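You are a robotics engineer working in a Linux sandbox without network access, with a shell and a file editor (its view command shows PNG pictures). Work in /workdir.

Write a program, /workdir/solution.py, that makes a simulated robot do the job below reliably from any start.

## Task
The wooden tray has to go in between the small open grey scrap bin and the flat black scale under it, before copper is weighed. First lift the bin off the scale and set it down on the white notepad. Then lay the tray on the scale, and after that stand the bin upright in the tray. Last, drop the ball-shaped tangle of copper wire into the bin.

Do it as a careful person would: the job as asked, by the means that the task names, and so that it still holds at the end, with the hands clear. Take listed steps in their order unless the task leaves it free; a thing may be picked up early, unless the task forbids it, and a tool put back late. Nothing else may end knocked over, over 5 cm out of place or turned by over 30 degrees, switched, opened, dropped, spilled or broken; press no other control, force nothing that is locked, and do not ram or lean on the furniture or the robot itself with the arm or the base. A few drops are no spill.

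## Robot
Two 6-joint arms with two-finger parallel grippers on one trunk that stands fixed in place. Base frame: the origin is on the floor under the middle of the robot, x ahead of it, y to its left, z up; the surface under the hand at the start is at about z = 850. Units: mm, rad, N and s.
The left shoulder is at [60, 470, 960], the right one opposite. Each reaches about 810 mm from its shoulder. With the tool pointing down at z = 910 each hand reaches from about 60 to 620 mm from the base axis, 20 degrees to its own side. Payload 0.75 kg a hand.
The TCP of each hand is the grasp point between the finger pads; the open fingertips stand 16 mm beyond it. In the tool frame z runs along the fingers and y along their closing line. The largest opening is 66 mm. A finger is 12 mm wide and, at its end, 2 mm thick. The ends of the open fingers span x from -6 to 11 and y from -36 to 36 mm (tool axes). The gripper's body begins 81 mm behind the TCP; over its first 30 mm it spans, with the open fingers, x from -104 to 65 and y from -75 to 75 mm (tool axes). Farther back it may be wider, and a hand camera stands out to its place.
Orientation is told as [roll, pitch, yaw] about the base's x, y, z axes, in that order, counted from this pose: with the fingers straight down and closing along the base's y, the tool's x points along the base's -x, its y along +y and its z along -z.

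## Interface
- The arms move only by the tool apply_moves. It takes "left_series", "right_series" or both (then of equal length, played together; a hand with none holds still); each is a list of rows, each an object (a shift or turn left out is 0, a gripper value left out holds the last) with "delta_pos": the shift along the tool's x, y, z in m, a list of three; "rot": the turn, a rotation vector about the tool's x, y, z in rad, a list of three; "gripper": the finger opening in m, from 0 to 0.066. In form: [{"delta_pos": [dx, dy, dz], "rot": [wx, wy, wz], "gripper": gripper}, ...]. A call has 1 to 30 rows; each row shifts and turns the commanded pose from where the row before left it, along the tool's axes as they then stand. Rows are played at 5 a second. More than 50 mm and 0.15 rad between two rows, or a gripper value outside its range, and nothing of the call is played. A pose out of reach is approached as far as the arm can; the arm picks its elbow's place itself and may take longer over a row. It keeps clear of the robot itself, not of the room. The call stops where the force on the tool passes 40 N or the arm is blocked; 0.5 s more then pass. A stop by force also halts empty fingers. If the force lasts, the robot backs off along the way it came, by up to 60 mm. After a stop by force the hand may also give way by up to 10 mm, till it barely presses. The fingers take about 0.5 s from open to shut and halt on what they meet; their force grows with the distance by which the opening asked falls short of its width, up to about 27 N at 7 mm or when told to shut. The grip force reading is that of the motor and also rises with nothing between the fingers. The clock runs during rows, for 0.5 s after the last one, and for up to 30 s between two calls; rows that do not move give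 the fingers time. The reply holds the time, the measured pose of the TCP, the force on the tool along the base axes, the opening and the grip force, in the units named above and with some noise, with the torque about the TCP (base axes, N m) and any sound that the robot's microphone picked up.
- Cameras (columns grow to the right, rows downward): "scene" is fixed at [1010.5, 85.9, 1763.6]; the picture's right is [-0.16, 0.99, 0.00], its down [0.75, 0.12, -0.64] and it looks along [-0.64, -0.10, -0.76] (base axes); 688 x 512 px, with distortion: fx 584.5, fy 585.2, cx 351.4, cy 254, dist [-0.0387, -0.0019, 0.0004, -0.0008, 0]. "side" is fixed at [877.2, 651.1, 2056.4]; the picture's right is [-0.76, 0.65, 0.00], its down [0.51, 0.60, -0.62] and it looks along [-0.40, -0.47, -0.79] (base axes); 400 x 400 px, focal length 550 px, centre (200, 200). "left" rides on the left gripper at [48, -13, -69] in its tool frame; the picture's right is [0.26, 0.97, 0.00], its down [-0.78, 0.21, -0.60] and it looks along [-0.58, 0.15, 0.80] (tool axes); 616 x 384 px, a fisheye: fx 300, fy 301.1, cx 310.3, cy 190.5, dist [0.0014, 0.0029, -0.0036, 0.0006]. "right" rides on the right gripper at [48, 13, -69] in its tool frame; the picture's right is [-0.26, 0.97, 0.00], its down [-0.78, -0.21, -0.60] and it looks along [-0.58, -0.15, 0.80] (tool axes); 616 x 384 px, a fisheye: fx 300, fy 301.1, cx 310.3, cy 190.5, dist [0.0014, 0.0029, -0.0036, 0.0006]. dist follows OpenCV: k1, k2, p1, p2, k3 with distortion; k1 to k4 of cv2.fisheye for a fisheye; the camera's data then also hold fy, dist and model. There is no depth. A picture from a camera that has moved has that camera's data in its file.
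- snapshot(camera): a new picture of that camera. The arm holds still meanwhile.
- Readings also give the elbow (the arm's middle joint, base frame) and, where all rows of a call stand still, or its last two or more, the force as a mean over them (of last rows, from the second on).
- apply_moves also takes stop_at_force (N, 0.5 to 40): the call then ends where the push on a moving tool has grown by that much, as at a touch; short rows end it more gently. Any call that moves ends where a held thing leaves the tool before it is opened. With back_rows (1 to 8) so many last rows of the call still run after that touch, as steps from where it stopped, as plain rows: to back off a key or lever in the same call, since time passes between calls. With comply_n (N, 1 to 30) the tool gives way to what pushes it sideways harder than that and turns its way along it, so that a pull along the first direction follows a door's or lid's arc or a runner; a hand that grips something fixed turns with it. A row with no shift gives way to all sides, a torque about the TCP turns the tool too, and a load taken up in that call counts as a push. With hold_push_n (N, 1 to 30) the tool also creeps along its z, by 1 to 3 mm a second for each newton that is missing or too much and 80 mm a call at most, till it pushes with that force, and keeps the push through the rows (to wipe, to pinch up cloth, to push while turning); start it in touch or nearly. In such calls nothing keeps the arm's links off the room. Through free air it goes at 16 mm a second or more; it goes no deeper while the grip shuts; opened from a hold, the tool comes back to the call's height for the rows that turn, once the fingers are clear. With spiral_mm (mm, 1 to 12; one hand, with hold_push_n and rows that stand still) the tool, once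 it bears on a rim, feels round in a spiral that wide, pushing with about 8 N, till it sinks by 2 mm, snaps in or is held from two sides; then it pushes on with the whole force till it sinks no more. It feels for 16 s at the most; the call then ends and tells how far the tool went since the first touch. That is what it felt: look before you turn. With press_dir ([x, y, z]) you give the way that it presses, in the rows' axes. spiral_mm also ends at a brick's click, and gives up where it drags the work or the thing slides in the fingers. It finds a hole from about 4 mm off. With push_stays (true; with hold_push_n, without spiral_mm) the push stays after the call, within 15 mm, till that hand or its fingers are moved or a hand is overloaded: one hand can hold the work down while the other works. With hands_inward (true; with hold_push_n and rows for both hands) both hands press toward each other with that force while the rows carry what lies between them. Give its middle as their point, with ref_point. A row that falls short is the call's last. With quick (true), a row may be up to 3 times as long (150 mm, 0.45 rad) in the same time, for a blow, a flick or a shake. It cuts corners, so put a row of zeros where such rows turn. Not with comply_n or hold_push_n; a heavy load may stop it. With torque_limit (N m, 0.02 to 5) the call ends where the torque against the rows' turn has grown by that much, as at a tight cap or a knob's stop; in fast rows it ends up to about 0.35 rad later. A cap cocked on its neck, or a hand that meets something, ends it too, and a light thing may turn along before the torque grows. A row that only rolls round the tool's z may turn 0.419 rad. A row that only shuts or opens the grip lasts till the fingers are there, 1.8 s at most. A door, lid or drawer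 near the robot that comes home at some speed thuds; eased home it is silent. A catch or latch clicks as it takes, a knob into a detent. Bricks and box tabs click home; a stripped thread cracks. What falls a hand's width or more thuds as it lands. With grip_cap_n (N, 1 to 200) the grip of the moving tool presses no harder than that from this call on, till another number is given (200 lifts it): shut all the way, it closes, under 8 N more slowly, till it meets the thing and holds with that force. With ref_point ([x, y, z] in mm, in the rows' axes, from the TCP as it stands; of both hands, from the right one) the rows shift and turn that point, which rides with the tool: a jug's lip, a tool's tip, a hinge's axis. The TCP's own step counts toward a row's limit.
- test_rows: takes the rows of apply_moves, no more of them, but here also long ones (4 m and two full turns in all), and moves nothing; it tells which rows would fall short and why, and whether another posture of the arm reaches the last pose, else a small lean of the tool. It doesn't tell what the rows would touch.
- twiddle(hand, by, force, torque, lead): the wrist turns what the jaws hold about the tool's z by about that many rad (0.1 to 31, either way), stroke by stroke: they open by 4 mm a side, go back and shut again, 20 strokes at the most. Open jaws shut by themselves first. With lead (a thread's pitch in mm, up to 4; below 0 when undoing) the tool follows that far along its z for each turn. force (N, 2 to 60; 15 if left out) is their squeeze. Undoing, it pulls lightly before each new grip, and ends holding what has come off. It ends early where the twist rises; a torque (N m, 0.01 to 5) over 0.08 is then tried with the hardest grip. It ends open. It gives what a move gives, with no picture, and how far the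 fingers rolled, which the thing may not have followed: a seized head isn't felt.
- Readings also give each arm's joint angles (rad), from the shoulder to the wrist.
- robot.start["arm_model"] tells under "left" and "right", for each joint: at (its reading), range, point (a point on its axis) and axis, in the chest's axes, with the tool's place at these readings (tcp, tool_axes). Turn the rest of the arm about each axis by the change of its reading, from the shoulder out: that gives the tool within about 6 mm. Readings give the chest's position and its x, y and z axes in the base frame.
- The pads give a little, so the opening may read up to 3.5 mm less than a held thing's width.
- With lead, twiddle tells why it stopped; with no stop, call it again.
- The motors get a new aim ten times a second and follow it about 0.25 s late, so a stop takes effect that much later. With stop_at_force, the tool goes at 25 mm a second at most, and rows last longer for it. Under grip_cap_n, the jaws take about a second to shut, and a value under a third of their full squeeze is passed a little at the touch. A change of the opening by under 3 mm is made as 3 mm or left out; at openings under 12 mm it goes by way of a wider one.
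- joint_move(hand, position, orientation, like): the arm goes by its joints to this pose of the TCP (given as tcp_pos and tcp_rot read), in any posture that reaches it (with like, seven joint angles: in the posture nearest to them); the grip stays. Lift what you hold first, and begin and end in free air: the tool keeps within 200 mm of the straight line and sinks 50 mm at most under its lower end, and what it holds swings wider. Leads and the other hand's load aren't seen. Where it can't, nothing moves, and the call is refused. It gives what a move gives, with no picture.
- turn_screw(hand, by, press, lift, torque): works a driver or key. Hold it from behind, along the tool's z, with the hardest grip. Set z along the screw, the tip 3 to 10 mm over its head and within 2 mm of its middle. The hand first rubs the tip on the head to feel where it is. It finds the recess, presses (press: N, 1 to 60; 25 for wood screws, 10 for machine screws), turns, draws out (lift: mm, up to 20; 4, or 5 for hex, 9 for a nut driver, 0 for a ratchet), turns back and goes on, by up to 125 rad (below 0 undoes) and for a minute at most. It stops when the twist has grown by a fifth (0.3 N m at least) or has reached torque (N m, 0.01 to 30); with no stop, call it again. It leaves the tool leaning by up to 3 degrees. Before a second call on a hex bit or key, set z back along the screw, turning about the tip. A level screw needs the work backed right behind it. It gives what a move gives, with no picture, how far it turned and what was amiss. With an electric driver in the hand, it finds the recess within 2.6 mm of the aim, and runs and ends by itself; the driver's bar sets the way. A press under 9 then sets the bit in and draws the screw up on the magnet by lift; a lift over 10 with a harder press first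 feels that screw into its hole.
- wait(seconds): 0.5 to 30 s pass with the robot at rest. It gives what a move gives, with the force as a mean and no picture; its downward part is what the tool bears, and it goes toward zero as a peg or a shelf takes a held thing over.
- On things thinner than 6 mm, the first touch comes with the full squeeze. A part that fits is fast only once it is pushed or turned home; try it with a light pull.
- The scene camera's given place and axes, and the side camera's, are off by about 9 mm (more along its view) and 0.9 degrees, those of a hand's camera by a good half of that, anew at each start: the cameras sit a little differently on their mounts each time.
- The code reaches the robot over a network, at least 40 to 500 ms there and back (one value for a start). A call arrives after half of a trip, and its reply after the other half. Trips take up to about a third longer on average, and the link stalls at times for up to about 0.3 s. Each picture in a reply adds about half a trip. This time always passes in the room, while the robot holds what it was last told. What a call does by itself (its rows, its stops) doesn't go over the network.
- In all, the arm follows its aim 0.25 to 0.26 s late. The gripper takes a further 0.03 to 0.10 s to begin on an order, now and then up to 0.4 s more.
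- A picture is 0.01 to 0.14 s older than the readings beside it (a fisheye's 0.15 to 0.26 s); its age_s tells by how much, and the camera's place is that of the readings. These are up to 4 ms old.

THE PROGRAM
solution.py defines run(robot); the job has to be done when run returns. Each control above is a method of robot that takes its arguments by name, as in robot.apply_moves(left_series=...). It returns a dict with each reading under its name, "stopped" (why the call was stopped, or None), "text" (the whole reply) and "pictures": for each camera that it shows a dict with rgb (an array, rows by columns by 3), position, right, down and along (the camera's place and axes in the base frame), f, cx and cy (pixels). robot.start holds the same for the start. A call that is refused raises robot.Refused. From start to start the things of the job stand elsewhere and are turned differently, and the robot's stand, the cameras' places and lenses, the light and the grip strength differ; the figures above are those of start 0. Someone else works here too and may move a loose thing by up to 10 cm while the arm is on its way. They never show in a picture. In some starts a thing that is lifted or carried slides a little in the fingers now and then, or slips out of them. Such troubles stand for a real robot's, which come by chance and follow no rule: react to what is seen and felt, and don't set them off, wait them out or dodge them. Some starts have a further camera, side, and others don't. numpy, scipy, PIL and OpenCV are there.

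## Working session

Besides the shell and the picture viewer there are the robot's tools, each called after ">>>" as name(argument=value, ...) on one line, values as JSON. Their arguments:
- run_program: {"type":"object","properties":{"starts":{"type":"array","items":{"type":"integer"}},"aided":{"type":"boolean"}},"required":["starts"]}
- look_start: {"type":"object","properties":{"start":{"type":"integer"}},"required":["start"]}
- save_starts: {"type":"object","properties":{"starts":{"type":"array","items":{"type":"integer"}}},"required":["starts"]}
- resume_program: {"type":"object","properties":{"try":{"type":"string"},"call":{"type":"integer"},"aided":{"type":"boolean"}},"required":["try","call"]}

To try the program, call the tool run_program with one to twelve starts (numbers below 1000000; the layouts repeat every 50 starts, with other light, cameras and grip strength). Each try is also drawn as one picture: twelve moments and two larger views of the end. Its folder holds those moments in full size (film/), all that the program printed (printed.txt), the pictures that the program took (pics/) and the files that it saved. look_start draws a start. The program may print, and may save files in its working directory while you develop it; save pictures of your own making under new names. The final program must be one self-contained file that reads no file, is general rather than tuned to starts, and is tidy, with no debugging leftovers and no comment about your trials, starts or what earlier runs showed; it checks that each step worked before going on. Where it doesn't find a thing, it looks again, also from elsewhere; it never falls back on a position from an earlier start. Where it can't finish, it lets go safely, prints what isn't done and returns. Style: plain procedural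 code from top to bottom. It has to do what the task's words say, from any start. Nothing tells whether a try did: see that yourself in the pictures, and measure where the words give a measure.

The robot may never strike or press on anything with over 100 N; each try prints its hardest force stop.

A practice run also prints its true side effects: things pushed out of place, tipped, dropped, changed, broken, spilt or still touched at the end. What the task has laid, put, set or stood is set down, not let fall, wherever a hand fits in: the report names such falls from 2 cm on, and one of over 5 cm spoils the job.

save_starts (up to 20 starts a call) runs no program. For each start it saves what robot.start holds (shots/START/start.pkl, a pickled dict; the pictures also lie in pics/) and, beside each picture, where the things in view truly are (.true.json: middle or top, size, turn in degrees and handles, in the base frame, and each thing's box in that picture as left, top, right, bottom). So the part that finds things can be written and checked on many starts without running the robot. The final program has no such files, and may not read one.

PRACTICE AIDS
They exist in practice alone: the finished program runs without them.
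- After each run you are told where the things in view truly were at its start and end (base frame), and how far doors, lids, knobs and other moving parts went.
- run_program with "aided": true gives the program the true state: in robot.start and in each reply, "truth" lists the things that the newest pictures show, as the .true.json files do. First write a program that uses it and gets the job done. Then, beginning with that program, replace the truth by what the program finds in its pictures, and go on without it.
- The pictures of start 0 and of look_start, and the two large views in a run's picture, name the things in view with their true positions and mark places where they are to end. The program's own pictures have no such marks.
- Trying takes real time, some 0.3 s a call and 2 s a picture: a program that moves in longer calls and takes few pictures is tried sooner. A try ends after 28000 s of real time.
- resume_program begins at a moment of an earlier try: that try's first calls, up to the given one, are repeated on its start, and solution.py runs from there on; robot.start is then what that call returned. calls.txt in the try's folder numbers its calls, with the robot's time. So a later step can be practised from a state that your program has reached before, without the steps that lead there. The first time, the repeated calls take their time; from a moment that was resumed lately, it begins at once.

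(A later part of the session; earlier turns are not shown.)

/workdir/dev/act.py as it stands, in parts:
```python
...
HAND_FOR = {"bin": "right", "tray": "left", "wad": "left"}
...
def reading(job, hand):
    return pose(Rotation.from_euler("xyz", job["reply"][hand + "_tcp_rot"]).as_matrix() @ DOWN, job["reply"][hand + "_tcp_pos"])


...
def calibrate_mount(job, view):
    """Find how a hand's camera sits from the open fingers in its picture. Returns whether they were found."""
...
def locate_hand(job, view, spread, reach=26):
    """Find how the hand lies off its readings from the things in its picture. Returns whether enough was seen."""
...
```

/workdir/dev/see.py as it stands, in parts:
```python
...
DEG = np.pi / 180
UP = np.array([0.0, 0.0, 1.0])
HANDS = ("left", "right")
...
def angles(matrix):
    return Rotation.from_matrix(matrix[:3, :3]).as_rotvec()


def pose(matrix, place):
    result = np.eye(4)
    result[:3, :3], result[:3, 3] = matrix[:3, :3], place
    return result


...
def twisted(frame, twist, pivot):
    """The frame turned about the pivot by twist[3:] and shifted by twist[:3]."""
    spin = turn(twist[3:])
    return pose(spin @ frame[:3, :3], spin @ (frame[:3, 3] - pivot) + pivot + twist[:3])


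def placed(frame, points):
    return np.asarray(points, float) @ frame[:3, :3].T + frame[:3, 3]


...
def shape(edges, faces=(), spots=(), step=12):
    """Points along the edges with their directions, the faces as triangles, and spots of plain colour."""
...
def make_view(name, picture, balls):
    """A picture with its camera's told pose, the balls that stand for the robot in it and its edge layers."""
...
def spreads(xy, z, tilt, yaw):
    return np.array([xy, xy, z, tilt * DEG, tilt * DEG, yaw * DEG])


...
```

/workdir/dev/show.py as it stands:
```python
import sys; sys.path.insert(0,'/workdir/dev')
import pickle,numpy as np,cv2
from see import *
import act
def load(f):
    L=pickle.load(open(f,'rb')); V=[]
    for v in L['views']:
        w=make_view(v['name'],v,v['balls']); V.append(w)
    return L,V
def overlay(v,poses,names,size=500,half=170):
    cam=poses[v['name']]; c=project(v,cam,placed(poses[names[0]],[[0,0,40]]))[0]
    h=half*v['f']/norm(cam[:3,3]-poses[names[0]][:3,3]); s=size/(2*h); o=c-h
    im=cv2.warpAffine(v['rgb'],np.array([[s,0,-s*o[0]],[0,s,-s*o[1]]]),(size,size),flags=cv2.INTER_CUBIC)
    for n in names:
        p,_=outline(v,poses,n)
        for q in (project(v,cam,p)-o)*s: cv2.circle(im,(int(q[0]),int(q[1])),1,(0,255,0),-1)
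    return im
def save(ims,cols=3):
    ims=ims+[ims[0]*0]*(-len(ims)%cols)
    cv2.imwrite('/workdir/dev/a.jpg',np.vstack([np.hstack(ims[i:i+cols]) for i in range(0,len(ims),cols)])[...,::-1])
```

View /workdir/dev/a.jpg

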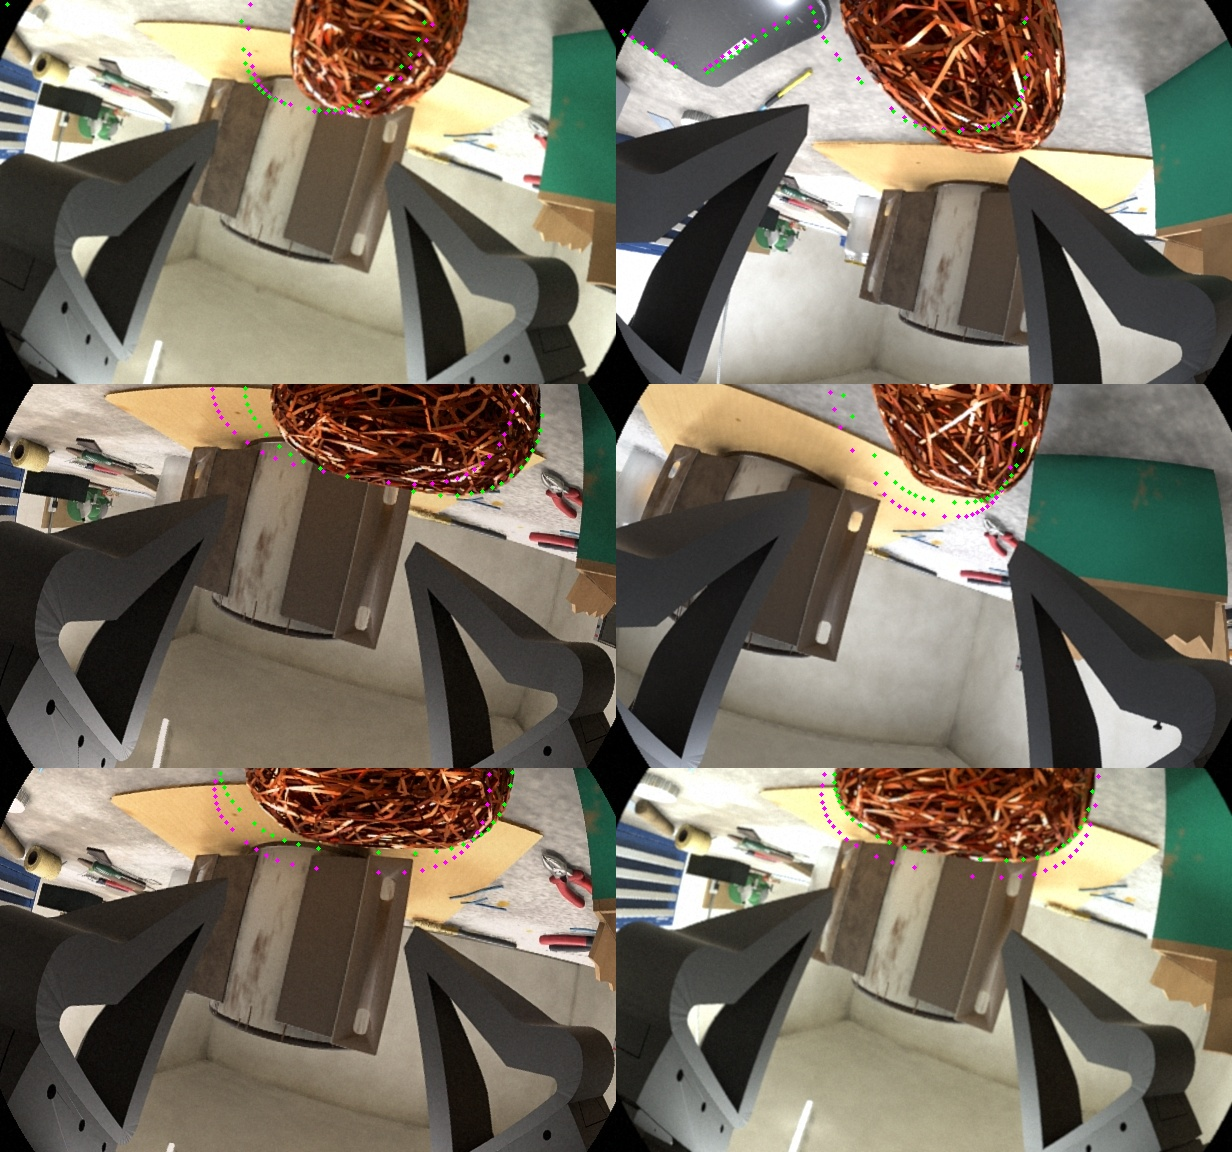

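```bash
cd /workdir/dev; python3 - <<'E'
import pickle,numpy as np
np.set_printoptions(precision=3,suppress=True,linewidth=200)
s=pickle.load(open('/workdir/shots/1/start.pkl','rb'))
for k,v in s['arm_model']['left'].items(): print(k,np.array(v).tolist())
print([k for k in s if 'joint' in k or 'chest' in k], s['left_joint angles'], s['chest position'])
E
cat > t16.py <<'E'
from show import *
import act,glob,re
out={}
for d in sorted(glob.glob('/workdir/runs/02[12]_start*')):
    st=int(d.split('start')[1]); R=[]
    for f in sorted(glob.glob(d+'/look*.pkl')):
        L=pickle.load(open(f,'rb')); job=L['job']; v=L['views'][-1]
        if v['name'] not in HANDS or v['name'] not in job['mount'] and L['n']>20: continue
        hand=v['name']
        if any(act.HAND_FOR[n]==hand for n in job['grips']): continue
        if R and R[-1]['hand']==hand and norm(R[-1]['told'][:3,3]-job['reply'][hand+'_tcp_pos'])<8: continue
        v=make_view(hand,v,v['balls'])
        if hand not in job['mount']: act.calibrate_mount(job,v)
        if not act.locate_hand(job,v,spreads(10,5,2,2),50): print('fail',f); continue
        act.locate_hand(job,v,spreads(4,3,1.2,1.2))
        R.append(dict(hand=hand,n=L['n'],told=act.reading(job,hand),err=job['error'][hand],q=job['reply'][hand+'_joint angles'],F=job['reply'][hand+'_force']))
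    out[st]=R
pickle.dump(out,open('herr.pkl','wb'))
E
time python3 t16.py
```

```text
at [1.03847, 0.21834, 0.0, 0.86481, 0.00087, 2.07014, 1.03812]
range [[-3.05433, 3.05433], [-1.81514, 1.22173], [0.0, 0.0], [0.03491, 3.10669], [-3.05433, 3.05433], [-1.8326, 2.19911], [-3.05433, 3.05433]]
point [[60.0, 470.0, -48.0], [60.0, 470.0, 0.0], [60.0, 470.0, 0.0], [122.5, 363.9, 280.0], [212.1, 211.7, 373.7], [257.0, 135.6, 420.6], [256.3, 136.6, 315.8]]
axis [[0.0, 0.0, -1.0], [0.8617, 0.5075, 0.0], [0.0, 0.0, 0.0], [0.8617, 0.5075, 0.0], [-0.4483, 0.7612, -0.4686], [0.8619, 0.5071, -0.0007], [0.0066, -0.0097, 0.9999]]
slides [False, False, False, False, False, False, False]
tcp [255.7, 137.5, 220.8]
tool_axes [[-1.0, 0.0001, 0.0058], [0.0001, 1.0, 0.0097], [-0.0058, 0.0097, -0.9999]]
['left_joint angles', 'right_joint angles', 'chest position', 'chest axes'] [1.038, 0.218, 0.0, 0.864, 0.0, 2.07, 1.038] [0.1, -0.2, 960.3]
real	0m24.382s
user	0m32.774s
sys	0m2.773s
```

```bash
cd /workdir/dev; cat > t17.py <<'E'
from see import *
import pickle,sys
np.set_printoptions(precision=1,suppress=True,linewidth=200)
out=pickle.load(open('herr.pkl','rb'))
def jac(start,hand,q,tcp):
    m=start['arm_model'][hand]; F=pose(np.array(start['chest axes']).T,start['chest position']); cols=[]
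    for at,p,a,x in zip(m['at'],m['point'],m['axis'],q):
        a=np.array(a); w=F[:3,:3]@a; cols.append(np.append(np.cross(w,tcp-placed(F,p)),w))
        F=F@twisted(np.eye(4),np.append([0,0,0],a*(x-at)),np.array(p))
    return np.array(cols).T,placed(F,m['tcp'])
def run(sq,sg,sn,verbose=False):
    A=[];B=[];X=[]
    for st,R in out.items():
        start=pickle.load(open('/workdir/shots/%d/start.pkl'%st,'rb'))
        for hand in HANDS:
            H=[];Y=[];prev=None
            for r in R:
                if r['hand']!=hand: continue
                p=r['told'][:3,3]; J,t=jac(start,hand,r['q'],p); y=np.append(r['err'][:3,3],angles(r['err']))
                G=np.zeros((6,3)); G[0,0]=G[1,1]=1; G[:,2]=np.append(np.cross(UP,p-[480,0,0]),UP)
                h=np.hstack([J*sq*DEG,G*sg])
                N=np.array([sn[0]]*3+[sn[1]*DEG]*3)
                if H:
                    HH=np.vstack([a/N[:,None] for a in H]); YY=np.concatenate([a/N for a in Y]); x=np.linalg.solve(HH.T@HH+np.eye(HH.shape[1]),HH.T@YY)
                    e=y-h@x; c=y-Y[-1]; A.append(norm(e[:3])); B.append(norm(c[:3]))
                    if verbose and hand=='left' and st in verbose: print(st,r['n'],p.round(),'y',y[:3],y[3:]/DEG,'const',c[:3],'model',e[:3],e[3:]/DEG)
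                H.append(h);Y.append(y)
            X.append(x[:7]*sq)
    if verbose: print(np.array(X).mean(0),np.array(X).std(0))
    return np.percentile(A,[50,90,100]),np.percentile(B,[50,90,100])
if __name__=='__main__':
  for sq in (np.ones(7),np.ones(7)*2,np.array([.7,.7,.7,.7,2,2,2])):
    for sn in((2,.5),(2,1),(1.5,.25)): print(sq,sn,*run(sq,np.array([7,7,.5*DEG]),sn))
  run(np.ones(7)*1.5,np.array([7,7,.5*DEG]),(2,.5),(1,7,4))
E
python3 t17.py
```

```text
[1. 1. 1. 1. 1. 1. 1.] (2, 0.5) [ 3.7  9.6 16.7] [ 5.4 14.  22.4]
[1. 1. 1. 1. 1. 1. 1.] (2, 1) [ 3.5  9.4 16.9] [ 5.4 14.  22.4]
[1. 1. 1. 1. 1. 1. 1.] (1.5, 0.25) [ 4.   9.3 17.9] [ 5.4 14.  22.4]
[2. 2. 2. 2. 2. 2. 2.] (2, 0.5) [ 3.6  8.7 18.8] [ 5.4 14.  22.4]
[2. 2. 2. 2. 2. 2. 2.] (2, 1) [ 3.5  8.7 17.3] [ 5.4 14.  22.4]
[2. 2. 2. 2. 2. 2. 2.] (1.5, 0.25) [ 4.1  9.2 19.4] [ 5.4 14.  22.4]
[0.7 0.7 0.7 0.7 2.  2.  2. ] (2, 0.5) [ 3.   7.2 12.3] [ 5.4 14.  22.4]
[0.7 0.7 0.7 0.7 2.  2.  2. ] (2, 1) [ 3.   7.1 13.3] [ 5.4 14.  22.4]
[0.7 0.7 0.7 0.7 2.  2.  2. ] (1.5, 0.25) [ 3.7  7.1 11.9] [ 5.4 14.  22.4]
1 81 [628.  90. 952.] y [-13.4   2.8   8.8] [-4.  -1.7  3.1] const [-4.5  2.7  7.9] model [-8.5 -3.7 -7.2] [-0.6 -0.4  1.2]
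1 100 [630.  82. 941.] y [-16.7  -1.6   7.8] [-2.7 -1.9  2.1] const [-3.3 -4.4 -1. ] model [-3.4 -2.9 -0.6] [ 1.5 -1.2  1.3]
1 136 [309. 215. 922.] y [-3.9  7.6  2.3] [-0.6 -0.7  4.8] const [12.8  9.2 -5.5] model [4.1 5.8 1.3] [-0.4  0.6  0.5]
1 202 [621.  78. 952.] y [-15.2  -1.8   7. ] [-2.9  0.1  1.5] const [-11.3  -9.4   4.7] model [-1.9 -2.8 -0.8] [1.  1.  0.7]
1 407 [622.  79. 952.] y [-9.9  1.6  7.7] [-2.2 -1.3  3.1] const [5.4 3.4 0.7] model [-0.1 -2.  -0. ] [ 0.9 -0.1  0.5]
1 434 [629.  85. 947.] y [-8.3  0.6  9. ] [-1.8 -0.3  2. ] const [ 1.6 -1.   1.3] model [ 2.3 -2.6  0.8] [ 1.4  0.9 -0.3]
4 85 [646. 144. 950.] y [-13.5 -25.2   5.8] [ 3.2 -4.1 -3.3] const [-13.8 -17.4   2.4] model [-0.3  4.  -5.2] [ 1.1 -0.8  1.5]
4 186 [393. 165. 927.] y [ -2.4 -15.6   1.7] [ 0.9 -4.1 -4.9] const [11.   9.6 -4.1] model [ 1.1  2.1 -3.4] [-0.2 -0.6 -0.3]
4 252 [647. 160. 950.] y [-8.  -9.2 -4.2] [ 3.6 -4.1 -1.2] const [-5.6  6.4 -5.9] model [0.9 2.2 2. ] [-0.3 -0.3  0.2]
4 279 [655. 146. 957.] y [ -7.5 -18.2   6.6] [ 3.4 -4.3 -2.6] const [ 0.5 -9.  10.7] model [ 0.7 -2.4  0.7] [0.3 0.1 0.4]
4 312 [653. 148. 949.] y [-7.4 -9.4 -4. ] [ 3.4 -4.1 -1. ] const [  0.1   8.8 -10.6] model [-0.2  1.3  1.3] [-0.2  0.  -0. ]
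4 340 [650. 146. 957.] y [ -8.1 -18.1   6.4] [ 3.5 -4.7 -2.5] const [-0.8 -8.8 10.4] model [-0.1 -2.2  0.3] [ 0.4 -0.3  0.5]
4 373 [650. 149. 948.] y [-7.  -9.4 -3.8] [ 3.4 -4.1 -1.1] const [  1.1   8.8 -10.2] model [0.1 1.3 1.1] [-0.2  0.1 -0.1]
4 401 [650. 146. 957.] y [ -6.7 -15.    5.7] [ 2.3 -4.3 -4. ] const [ 0.3 -5.6  9.5] model [ 1.1 -0.1  0.2] [-0.9  0.1 -1.4]
4 437 [644. 143. 942.] y [ -8.2 -17.9   5.8] [ 4.4 -5.3 -3.2] const [-1.4 -3.   0.2] model [-1.1 -2.7  0.2] [ 1.5 -0.9 -0.1]
7 82 [554.  86. 950.] y [ 1.8 -9.9 -3.3] [ 2.9  0.6 -0.4] const [ -7.9 -10.6  -6.7] model [ -8.  -11.2   1. ] [ 0.7  1.  -0.9]
7 180 [272. 205. 925.] y [-1.6 -1.1 -4.4] [ 2.6  1.6 -1.4] const [-3.4  8.9 -1.1] model [-1.9  3.4 -1.5] [0.2 0.6 0.8]
7 187 [322. 279. 933.] y [ 1.6 -1.4 -3.9] [ 2.8  2.1 -1.5] const [ 3.2 -0.4  0.5] model [2.4 2.1 0.1] [0.3 0.2 0.1]
7 262 [593.  86. 957.] y [ 9.6 -7.4  5.6] [1.9 1.4 0.8] const [ 8.  -6.   9.5] model [ 5.3 -1.8  2.2] [ 0.6  3.2 -1. ]
7 307 [598.  87. 951.] y [ 6.9 -9.5  4.3] [ 1.5  0.7 -1.1] const [-2.7 -2.1 -1.3] model [-0.2 -2.2  1.7] [-0.1  1.5 -1.8]
7 336 [592.  85. 957.] y [ 8.8 -7.6  5.6] [2.  1.2 0.4] const [1.9 2.  1.3] model [ 1.6 -0.3  1.3] [ 0.4  2.2 -0.6]
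7 373 [598.  85. 951.] y [  5.9 -10.3   4. ] [ 1.8  0.2 -0.6] const [-2.9 -2.7 -1.6] model [-1.5 -2.3  1.4] [ 0.2  0.6 -0.9]
7 398 [593.  85. 958.] y [ 8.9 -7.7  5.4] [1.9 1.3 0.5] const [3.  2.6 1.4] model [1.1 0.2 0.9] [ 0.3  1.9 -0.2]
7 439 [598.  87. 951.] y [ 6.5 -9.6  4.3] [ 1.5  0.6 -1.2] const [-2.4 -1.9 -1.1] model [-0.9 -1.3  1.6] [-0.1  0.8 -1.3]
7 460 [592.  86. 960.] y [ 8.8 -7.6  5.8] [1.8 1.2 0.4] const [2.3 1.9 1.5] model [0.8 0.5 1. ] [ 0.2  1.5 -0. ]
7 497 [598.  87. 954.] y [ 6.1 -9.5  4.2] [ 1.3  0.3 -1.1] const [-2.7 -1.9 -1.6] model [-1.2 -1.2  1.3] [-0.3  0.4 -1.1]
7 612 [600.  91. 957.] y [ 1.8 -7.7 -3. ] [ 1.3 -0.8  0.7] const [-4.3  1.8 -7.2] model [-2.9  1.9 -2.1] [-0.7 -1.8  1.2]
7 645 [593. 101. 956.] y [  2.2 -10.5  -2.8] [ 0.7  0.1 -0.5] const [ 0.4 -2.8  0.2] model [-1.5 -0.5 -0.9] [-0.9 -0.7  0.3]
[ 0.3  0.2  0.  -0.2 -0.9 -0.6 -0.5] [0.8 0.5 0.  0.6 2.3 1.2 2.2]
```

```bash
cd /workdir/dev; cat > t18.py <<'E'
from t17 import *
S={st:pickle.load(open('/workdir/shots/%d/start.pkl'%st,'rb')) for st in out}
def run(sq,sg,sn,anchor):
    A=[];R2=[]
    for st,R in out.items():
        for hand in HANDS:
            H=[];Y=[];pp=None
            for r in R:
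                if r['hand']!=hand: continue
                p=r['told'][:3,3]; J,t=jac(S[st],hand,r['q'],p); y=np.append(r['err'][:3,3],angles(r['err']))
                h=np.hstack([J*sq*DEG,np.diag(sg)])
                N=np.array([sn[0]]*3+[sn[1]*DEG]*3)
                if H and norm(p-pp)>40:
                    HH=np.vstack([a/N[:,None] for a in H]); YY=np.concatenate([a/N for a in Y]); x=np.linalg.solve(HH.T@HH+np.eye(HH.shape[1]),HH.T@YY)
                    e=y-(Y[-1]+(h-H[-1])@x if anchor else h@x); A.append(norm(e[:3])); R2.append(norm(e[3:])/DEG)
                H.append(h);Y.append(y);pp=p
    return np.percentile(A,[50,90,100]),np.percentile(R2,[50,90,100]),len(A)
print(run(np.zeros(7),np.ones(6),(2,1),1))
for sq in ([.7,.5,0,.5,2.3,1.5,2.3],[.4,.4,0,.4,2,2,2],[.4,.3,0,.3,2,1,2],[1,.5,0,.5,3,2,3]):
  for sg in ([6,6,2,0,0,.5*DEG],[4,4,2,0,0,0],[6,6,3,DEG,DEG,DEG]):
    for sn in((2,.7),):
        print(sq,np.round(sg,2),sn,*run(np.array(sq),np.array(sg),sn,0),'|',*run(np.array(sq),np.array(sg),sn,1))
E
python3 t18.py
```

```text
(array([ 5.6, 15. , 22.4]), array([1.6, 3.5, 4.6]), 63)
[0.7, 0.5, 0, 0.5, 2.3, 1.5, 2.3] [6. 6. 2. 0. 0. 0.] (2, 0.7) [ 3.4  7.5 11.5] [0.9 2.  3.3] 63 | [ 3.8  7.9 11.5] [1.  1.9 3.3] 63
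[0.7, 0.5, 0, 0.5, 2.3, 1.5, 2.3] [4 4 2 0 0 0] (2, 0.7) [ 3.7  8.  11.9] [1.  2.2 3.6] 63 | [ 4.   8.3 12. ] [1.  2.1 3.6] 63
[0.7, 0.5, 0, 0.5, 2.3, 1.5, 2.3] [6. 6. 3. 0. 0. 0.] (2, 0.7) [ 3.4  7.7 12.9] [0.9 1.8 2.9] 63 | [ 3.8  7.9 12.7] [1.  1.7 3. ] 63
[0.4, 0.4, 0, 0.4, 2, 2, 2] [6. 6. 2. 0. 0. 0.] (2, 0.7) [ 3.5  8.1 12.2] [1.  2.  3.4] 63 | [ 4.1  8.2 12. ] [0.9 1.9 3.4] 63
[0.4, 0.4, 0, 0.4, 2, 2, 2] [4 4 2 0 0 0] (2, 0.7) [ 3.5  8.3 13.1] [1.  2.2 3.7] 63 | [ 4.1  8.4 12.5] [1.  2.  3.6] 63
[0.4, 0.4, 0, 0.4, 2, 2, 2] [6. 6. 3. 0. 0. 0.] (2, 0.7) [ 3.4  8.2 13.8] [0.9 1.9 3. ] 63 | [ 4.2  7.8 13.5] [1.  1.8 3.1] 63
[0.4, 0.3, 0, 0.3, 2, 1, 2] [6. 6. 2. 0. 0. 0.] (2, 0.7) [ 3.4  8.4 11.6] [1.  2.  3.4] 63 | [ 4.1  8.5 12.4] [0.9 1.8 3.4] 63
[0.4, 0.3, 0, 0.3, 2, 1, 2] [4 4 2 0 0 0] (2, 0.7) [ 3.4  8.4 12.2] [1.1 2.2 3.7] 63 | [ 4.1  8.8 12.5] [1.1 1.9 3.6] 63
[0.4, 0.3, 0, 0.3, 2, 1, 2] [6. 6. 3. 0. 0. 0.] (2, 0.7) [ 3.6  8.6 14.9] [1.  1.8 3. ] 63 | [ 4.2  8.9 13.9] [1.1 1.8 3.1] 63
[1, 0.5, 0, 0.5, 3, 2, 3] [6. 6. 2. 0. 0. 0.] (2, 0.7) [ 3.6  7.6 10.8] [0.9 2.  3.3] 63 | [ 4.   8.3 11.6] [1.1 2.1 3.3] 63
[1, 0.5, 0, 0.5, 3, 2, 3] [4 4 2 0 0 0] (2, 0.7) [ 4.   8.7 12.1] [1.  2.3 3.6] 63 | [ 4.2  9.1 12.7] [1.2 2.3 3.6] 63
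[1, 0.5, 0, 0.5, 3, 2, 3] [6. 6. 3. 0. 0. 0.] (2, 0.7) [ 3.8  7.9 12.2] [0.9 1.7 2.9] 63 | [ 3.9  8.1 12.3] [1.  1.8 3. ] 63
```

```bash
cd /workdir/dev; cat > t19.py <<'E'
from show import *
import glob
for d in sys.argv[1:]:
    prev=None
    for f in sorted(glob.glob('/workdir/runs/%s/look*.pkl'%d)):
        L=pickle.load(open(f,'rb')); v=L['views'][0]
        if v['name']!='scene': continue
        r=v['rgb'].astype(float); m=(r[...,1]>1.35*r[...,0])&(r[...,1]>50)&(r[...,1]>r[...,2])
        n,lab,st,c=cv2.connectedComponentsWithStats(m.astype(np.uint8)); k=1+st[1:,4].argmax(); ys,xs=np.nonzero(lab==k)
        b=np.array([np.percentile(xs,99),np.percentile(ys,99)])
        if prev is None or norm(b-prev)>1.5: print(d,L['n'],b,st[k,4])
        prev=b
E
python3 t19.py 022_start14 022_start4; grep -nE '^(>|  snap|<)' ../runs/022_start14/dbg.txt | sed -n '/turn_wad/,/tray_to_scale/p' | cut -c1-120 | head -30
```

```text
022_start14 7 [403. 511.] 248
022_start14 103 [398.   510.77] 224
022_start4 7 [524. 511.] 1295
022_start4 269 [526. 511.] 1306
022_start4 330 [532. 511.] 1356
022_start4 391 [534. 511.] 1377
112:> turn_wad
113:> fingers left 66
115:< fingers 65.9
116:> travel left [620.1  77.9 952. ] 975.0
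122:  snap 89 scene side left
123:< update True  | wad [624.8  76.2 886. ] y11.2 t0.0 (e [0.4 0.4 0.1] -1 T0)
124:< hand left True [-6.2 -1.5  2.3] [ 0.6 -1.4 -3.3]
127:> lower left [620.2  77.9 920. ] -6
134:< lower -4.000319929471402
138:  snap 103 scene side
139:< update True  | wad [624.8  77.  886. ] y-26.4 t0.0 (e [0.3 0.2 0.1] -1 T0)
140:> fingers left 65.9
142:< fingers 65.9
146:> travel left [ 290.  310. 1130.]
151:> travel right [ 290. -310. 1130.]
152:  snap 114 scene side
153:> wad_in_bin .
154:< wad_in_bin False
155:< update True  | bin [ 362.7 -305.4  920.2] y5.9 t0.0 (e [-0.8 -0.9  0.3] -0 T0)
156:< update True  | tray [361.6 244.7 864.9] y73.7 t0.1 (e [ 0.   0.2 -0. ] 0 T0)
157:< update True  | wad [624.9  77.1 886. ] y-27.2 t0.0 (e [0.5 0.3 0.1] -2 T0)
158:> tray_to_scale
```

```bash
cd /workdir; grep -n '#202' runs/022_start5/dbg.txt | cut -c1-20; sed -n '/^> bin_to_tray/,$p' runs/022_start5/dbg.txt | cut -c1-150 | sed -n '14,75p' | grep -v '^> see_held\|snap\|^< fingers'; sed -n '/^> bin_to_pad/,/^> hover/p' runs/022_start5/dbg.txt | cut -c1-150 | tail -14
```

```text
268:  #202 t234.2 r 
  #190 t219.1 r n6 [ 322.9 -247.7 1014.1] [  6.6 -37.2  74.4] cmd [ -3.   10.4 -12.6] miss [-0.3 -0.8  0.8] p-0.3 g43.6/0 F[ 1 -1  7]
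  #191 t220.6 r n5 [ 323.2 -246.7 1002.2] [  6.7 -37.1  74.5] cmd [  0.3   0.8 -12. ] miss [-0.   0.2  0.1] p0.0 g43.6/0 F[1 1 7]
  #192 t222.2 r n5 [ 324.1 -246.2  990.5] [  6.8 -37.2  74.4] cmd [  0.   -0.2 -12. ] miss [0.9 0.7 0.3] p-0.1 g43.6/0 F[1 0 7]
  #193 t223.6 r n4 [ 323.4 -247.3  981.6] [  6.7 -36.9  74. ] cmd [-0.9 -0.7 -9.1] miss [ 0.2 -0.4  0.2] p-0.2 g43.6/0 F[2 0 7]
  #194 t224.8 r n3 [ 322.3 -246.6  977.5] [  6.8 -37.3  74.2] cmd [-0.2  0.4 -4. ] miss [-0.9  0.3 -0.1] p0.2 g43.6/0 F[0 0 7]
< lower 0.06975081615325962
> fingers right 0
  #195 t227.2 r n4 [ 322.5 -246.2  976.7] [  6.6 -37.7  74.7] cmd [0. 0. 0.] miss [ 0.2  0.4 -0.8] p-0.5 g2.6/34 F[4 0 9]
> hover bin [ 405.8 -257.9  913.3] 7
  #196 t228.6 r n4 [ 324.3 -246.1 1006.9] [  6.2 -37.4  74.3] cmd [ 3.   1.6 45.2] miss [ 1.8 -0.3  2.7] p-15.7 g2.3/33 F[  2   1 -12]
  #197 t230.0 r n4 [ 322.4 -246.6 1029.5] [  7.2 -36.5  73.7] cmd [-1.9  0.6 24.8] miss [-0.  -1.1 -2.2] p-17.8 g2.9/33 F[  3   1 -13]
< see_held   | bin [ 394.9 -258.4  933. ] y85.8 t9.8 (e [1.3 0.4 0. ] 0 T10)
  #202 t234.2 r n6 [ 316.  -245.1 1063. ] [ -4.9 -37.7  80.1] cmd [-7.6 -0.6 25.6] miss [-2.1  0.5  1.3] p-3.1 g0.0/24 F[ 0 -1  2]
! hover Trouble('the right arm stopped in row 6 (right hand): the held thing left the tool; the commanded pose is now the measured one')
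! bin_to_tray Trouble('the right arm stopped in row 6 (right hand): the held thing left the tool; the commanded pose is now the measured one')
> travel right [ 290. -310. 1130.]
  #203 t236.0 r n6 [ 303.2 -264.5 1088.9] [  5.  -28.8  47.4] cmd [-13.2 -20.1  33.5] miss [-0.6  0.2  2.8] p-14.7 g0.0/24 F[ 3  1 -9]
  #204 t237.8 r n6 [ 293.4 -284.  1106.8] [  7.7 -14.8  19.2] cmd [ -7.9 -17.3  11. ] miss [ 1.9  0.3 -2.4] p-2.3 g0.0/24 F[-7 -7 -9]
  #205 t239.6 r n6 [ 279.3 -301.9 1132. ] [ 4.1 -2.9 -7.5] cmd [-13.8 -19.7  24.9] miss [-0.   2.  -0.3] p-4.2 g0.0/24 F[ -7  -6 -11]
< update True  | bin [ 375.8 -249.5  922.5] y84.9 t0.2 (e [1.3 1.5 2.6] -0 T0)
< update True  | tray [484.6  15.  882.2] y93.3 t0.1 (e [-0.1  0.2 -0.7] -0 T0)
> bin_to_tray
> take_by_rim bin .
> fingers right 44
  #209 t245.6 r n4 [ 279.9 -302.3 1133. ] [ 4.1 -2.9 -7.7] cmd [0. 0. 0.] miss [ 0.6 -0.3  0.8] p-4.0 g43.8/0 F[-6 -4 -8]
> travel right [ 301.8 -267.8 1030.8] 975.0
  #210 t247.5 r n6 [ 283.  -290.4 1098.8] [ 10.1 -12.3  18.2] cmd [ -0.1  10.7 -31.9] miss [-0.7 -1.6 -0.9] p-12.8 g43.8/0 F[9 7 8]
  #211 t249.2 r n6 [ 287.1 -274.2 1067.3] [ 12.  -25.3  44.5] cmd [  4.3  15.1 -32.1] miss [-0.3  1.   0.9] p-12.0 g43.8/0 F[9 6 6]
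  #212 t251.2 r n6 [ 291.6 -262.2 1032.1] [  6.7 -36.5  73.9] cmd [  5.5  13.3 -41.3] miss [ 0.4 -0.5 -1.1] p-0.8 g43.8/0 F[0 0 7]
< update True  | bin [ 375.9 -248.7  922.5] y84.8 t0.4 (e [1.4 2.3 2.6] -1 T0)
< hand right True [14.8 -6.5 -4.2] [-4.1 -4.7  7.4]
> lower right [ 302.  -267.4  975.7] 0
  #217 t255.6 r n5 [ 287.7 -260.6 1020.8] [  6.6 -36.4  73.6] cmd [-6.   0.9 -5.3] miss [0.6 0.3 1.6] p-11.3 g43.8/0 F[12  3  4]
  #218 t257.2 r n5 [ 286.4 -260.  1008.8] [  6.5 -36.9  73.8] cmd [  0.4   0.1 -18.5] miss [-0.7  0.9  0. ] p-0.8 g43.8/0 F[0 0 7]
  #219 t258.8 r n5 [ 287.  -261.3  996.2] [  6.5 -36.6  73.5] cmd [  0.7  -0.9 -12. ] miss [-0.1 -0.4 -0.6] p-0.8 g43.8/0 F[1 0 8]
  #220 t260.4 r n5 [ 287.  -260.9  985.1] [  6.9 -36.7  73.5] cmd [  0.1   0.4 -12. ] miss [-0.1 -0.   0.9] p-1.0 g43.8/0 F[ 0 -1  6]
  #221 t261.6 r n3 [ 287.7 -261.   980.9] [  6.7 -36.5  73.7] cmd [ 0.1  0.  -4. ] miss [ 0.6 -0.1 -0.2] p-0.7 g43.8/0 F[1 0 8]
< lower 0.9872016925082789
> fingers right 0
  #222 t263.2 r n4 [ 288.4 -260.4  980.7] [  6.5 -36.6  73.7] cmd [0. 0. 0.] miss [ 0.7  0.6 -0.2] p-1.6 g2.6/33 F[ 1 -1  6]
> hover bin [ 375.9 -248.3  913.2] 7
  #223 t264.6 r n4 [ 288.2 -261.3 1005.9] [  6.6 -36.1  73.4] cmd [ 2.2  1.1 41.5] miss [ 0.2 -1.  -1.7] p-17.4 g2.6/33 F[  3   1 -13]
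  #224 t266.0 r n4 [ 287.2 -260.6 1035.3] [  6.6 -36.1  73.4] cmd [-0.5  1.1 28.6] miss [-0.5 -0.4  0.8] p-17.8 g2.6/33 F[  2   2 -13]
< see_held   | bin [ 373.5 -250.1  974.8] y83.4 t1.7 (e [1.  1.9 1.9] 0 T2)
> hover bin [ 416.8 -143.9  912.5] 12
  #229 t269.2 r n5 [ 301.8 -227.3 1033.2] [  6.9 -36.   74.8] cmd [ 17.1  34.6 -10.4] miss [-0.4 -0.7 -2.7] p-3.6 g2.6/33 F[-10  -7  -9]
  #230 t270.9 r n5 [ 317.7 -193.3 1034.6] [  6.  -35.9  76.6] cmd [15.5 34.5  2.4] miss [ 0.4 -0.4 -1.2] p-2.0 g2.6/34 F[-12  -9  -8]
  #231 t272.4 r n5 [ 332.4 -158.3 1036.5] [  5.5 -36.6  77.7] cmd [14.6 34.2  1. ] miss [0.1 0.8 0.9] p-1.6 g2.6/33 F[-11  -9  -7]
< see_held   | bin [ 416.9 -141.1  977.2] y87.4 t0.7 (e [0.2 0.5 0.3] -0 T1)
< update True  | tray [484.6  15.  882.2] y93.2 t0.1 (e [-0.1  0.2 -0.7] -0 T0)
> set_down bin [484.6  15.  875.2] 38 3
< update True  | bin [470.   37.9 930.6] y0.3 t0.4 (e [-0.6  0.2 -0.4] -0 T0)
< hand right True [8.4 4.5 2.9] [-4.8 -4.1  7. ]
> lower right [420.7 -34.5 983.8] 0
  #25 t30.1 r n6 [ 411.   -37.9 1027.1] [  4.6 -28.5  -9. ] cmd [  1.8 -15.6   3.3] miss [-1.3  1.1 -1.6] p-10.4 g43.9/0 F[13 25  6]
  #26 t31.7 r n5 [ 411.8  -38.8 1015.6] [  5.6 -28.5  -9.3] cmd [  1.3  -1.1 -12. ] miss [-0.5  0.2  0.5] p-10.6 g43.9/0 F[13 25  5]
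  #27 t33.3 r n5 [ 412.9  -39.1 1003.5] [  5.5 -28.2  -9.5] cmd [  1.2   0.9 -34. ] miss [ 0.6 -0.1 -0.1] p1.8 g43.9/0 F[1 2 7]
  #28 t34.9 r n5 [413.  -39.2 991.5] [  5.6 -28.2  -9.6] cmd [ -0.6   0.1 -12. ] miss [ 0.7 -0.2  0. ] p1.5 g43.9/0 F[1 3 7]
  #29 t36.1 r n3 [412.9 -39.2 984.1] [  5.4 -28.2  -9.6] cmd [-0.7  0.2 -6.6] miss [ 0.6 -0.2 -0.8] p0.5 g43.9/0 F[ 0 -1  4]
  #30 t37.3 r n3 [411.7 -40.2 979.6] [  4.9 -27.9  -9.4] cmd [-0.7  0.1 -4.3] miss [-0.6 -1.2 -0.5] p0.8 g43.9/0 F[2 5 6]
< lower -1.2951682253132049
> fingers right 0
  #31 t38.9 r n4 [411.9 -39.6 979.4] [  5.3 -28.2  -9.8] cmd [0. 0. 0.] miss [ 0.2  0.6 -0.2] p0.5 g2.6/33 F[1 2 5]
< fingers 2.6
> hover bin [469.7  38.1 892. ] 7
```

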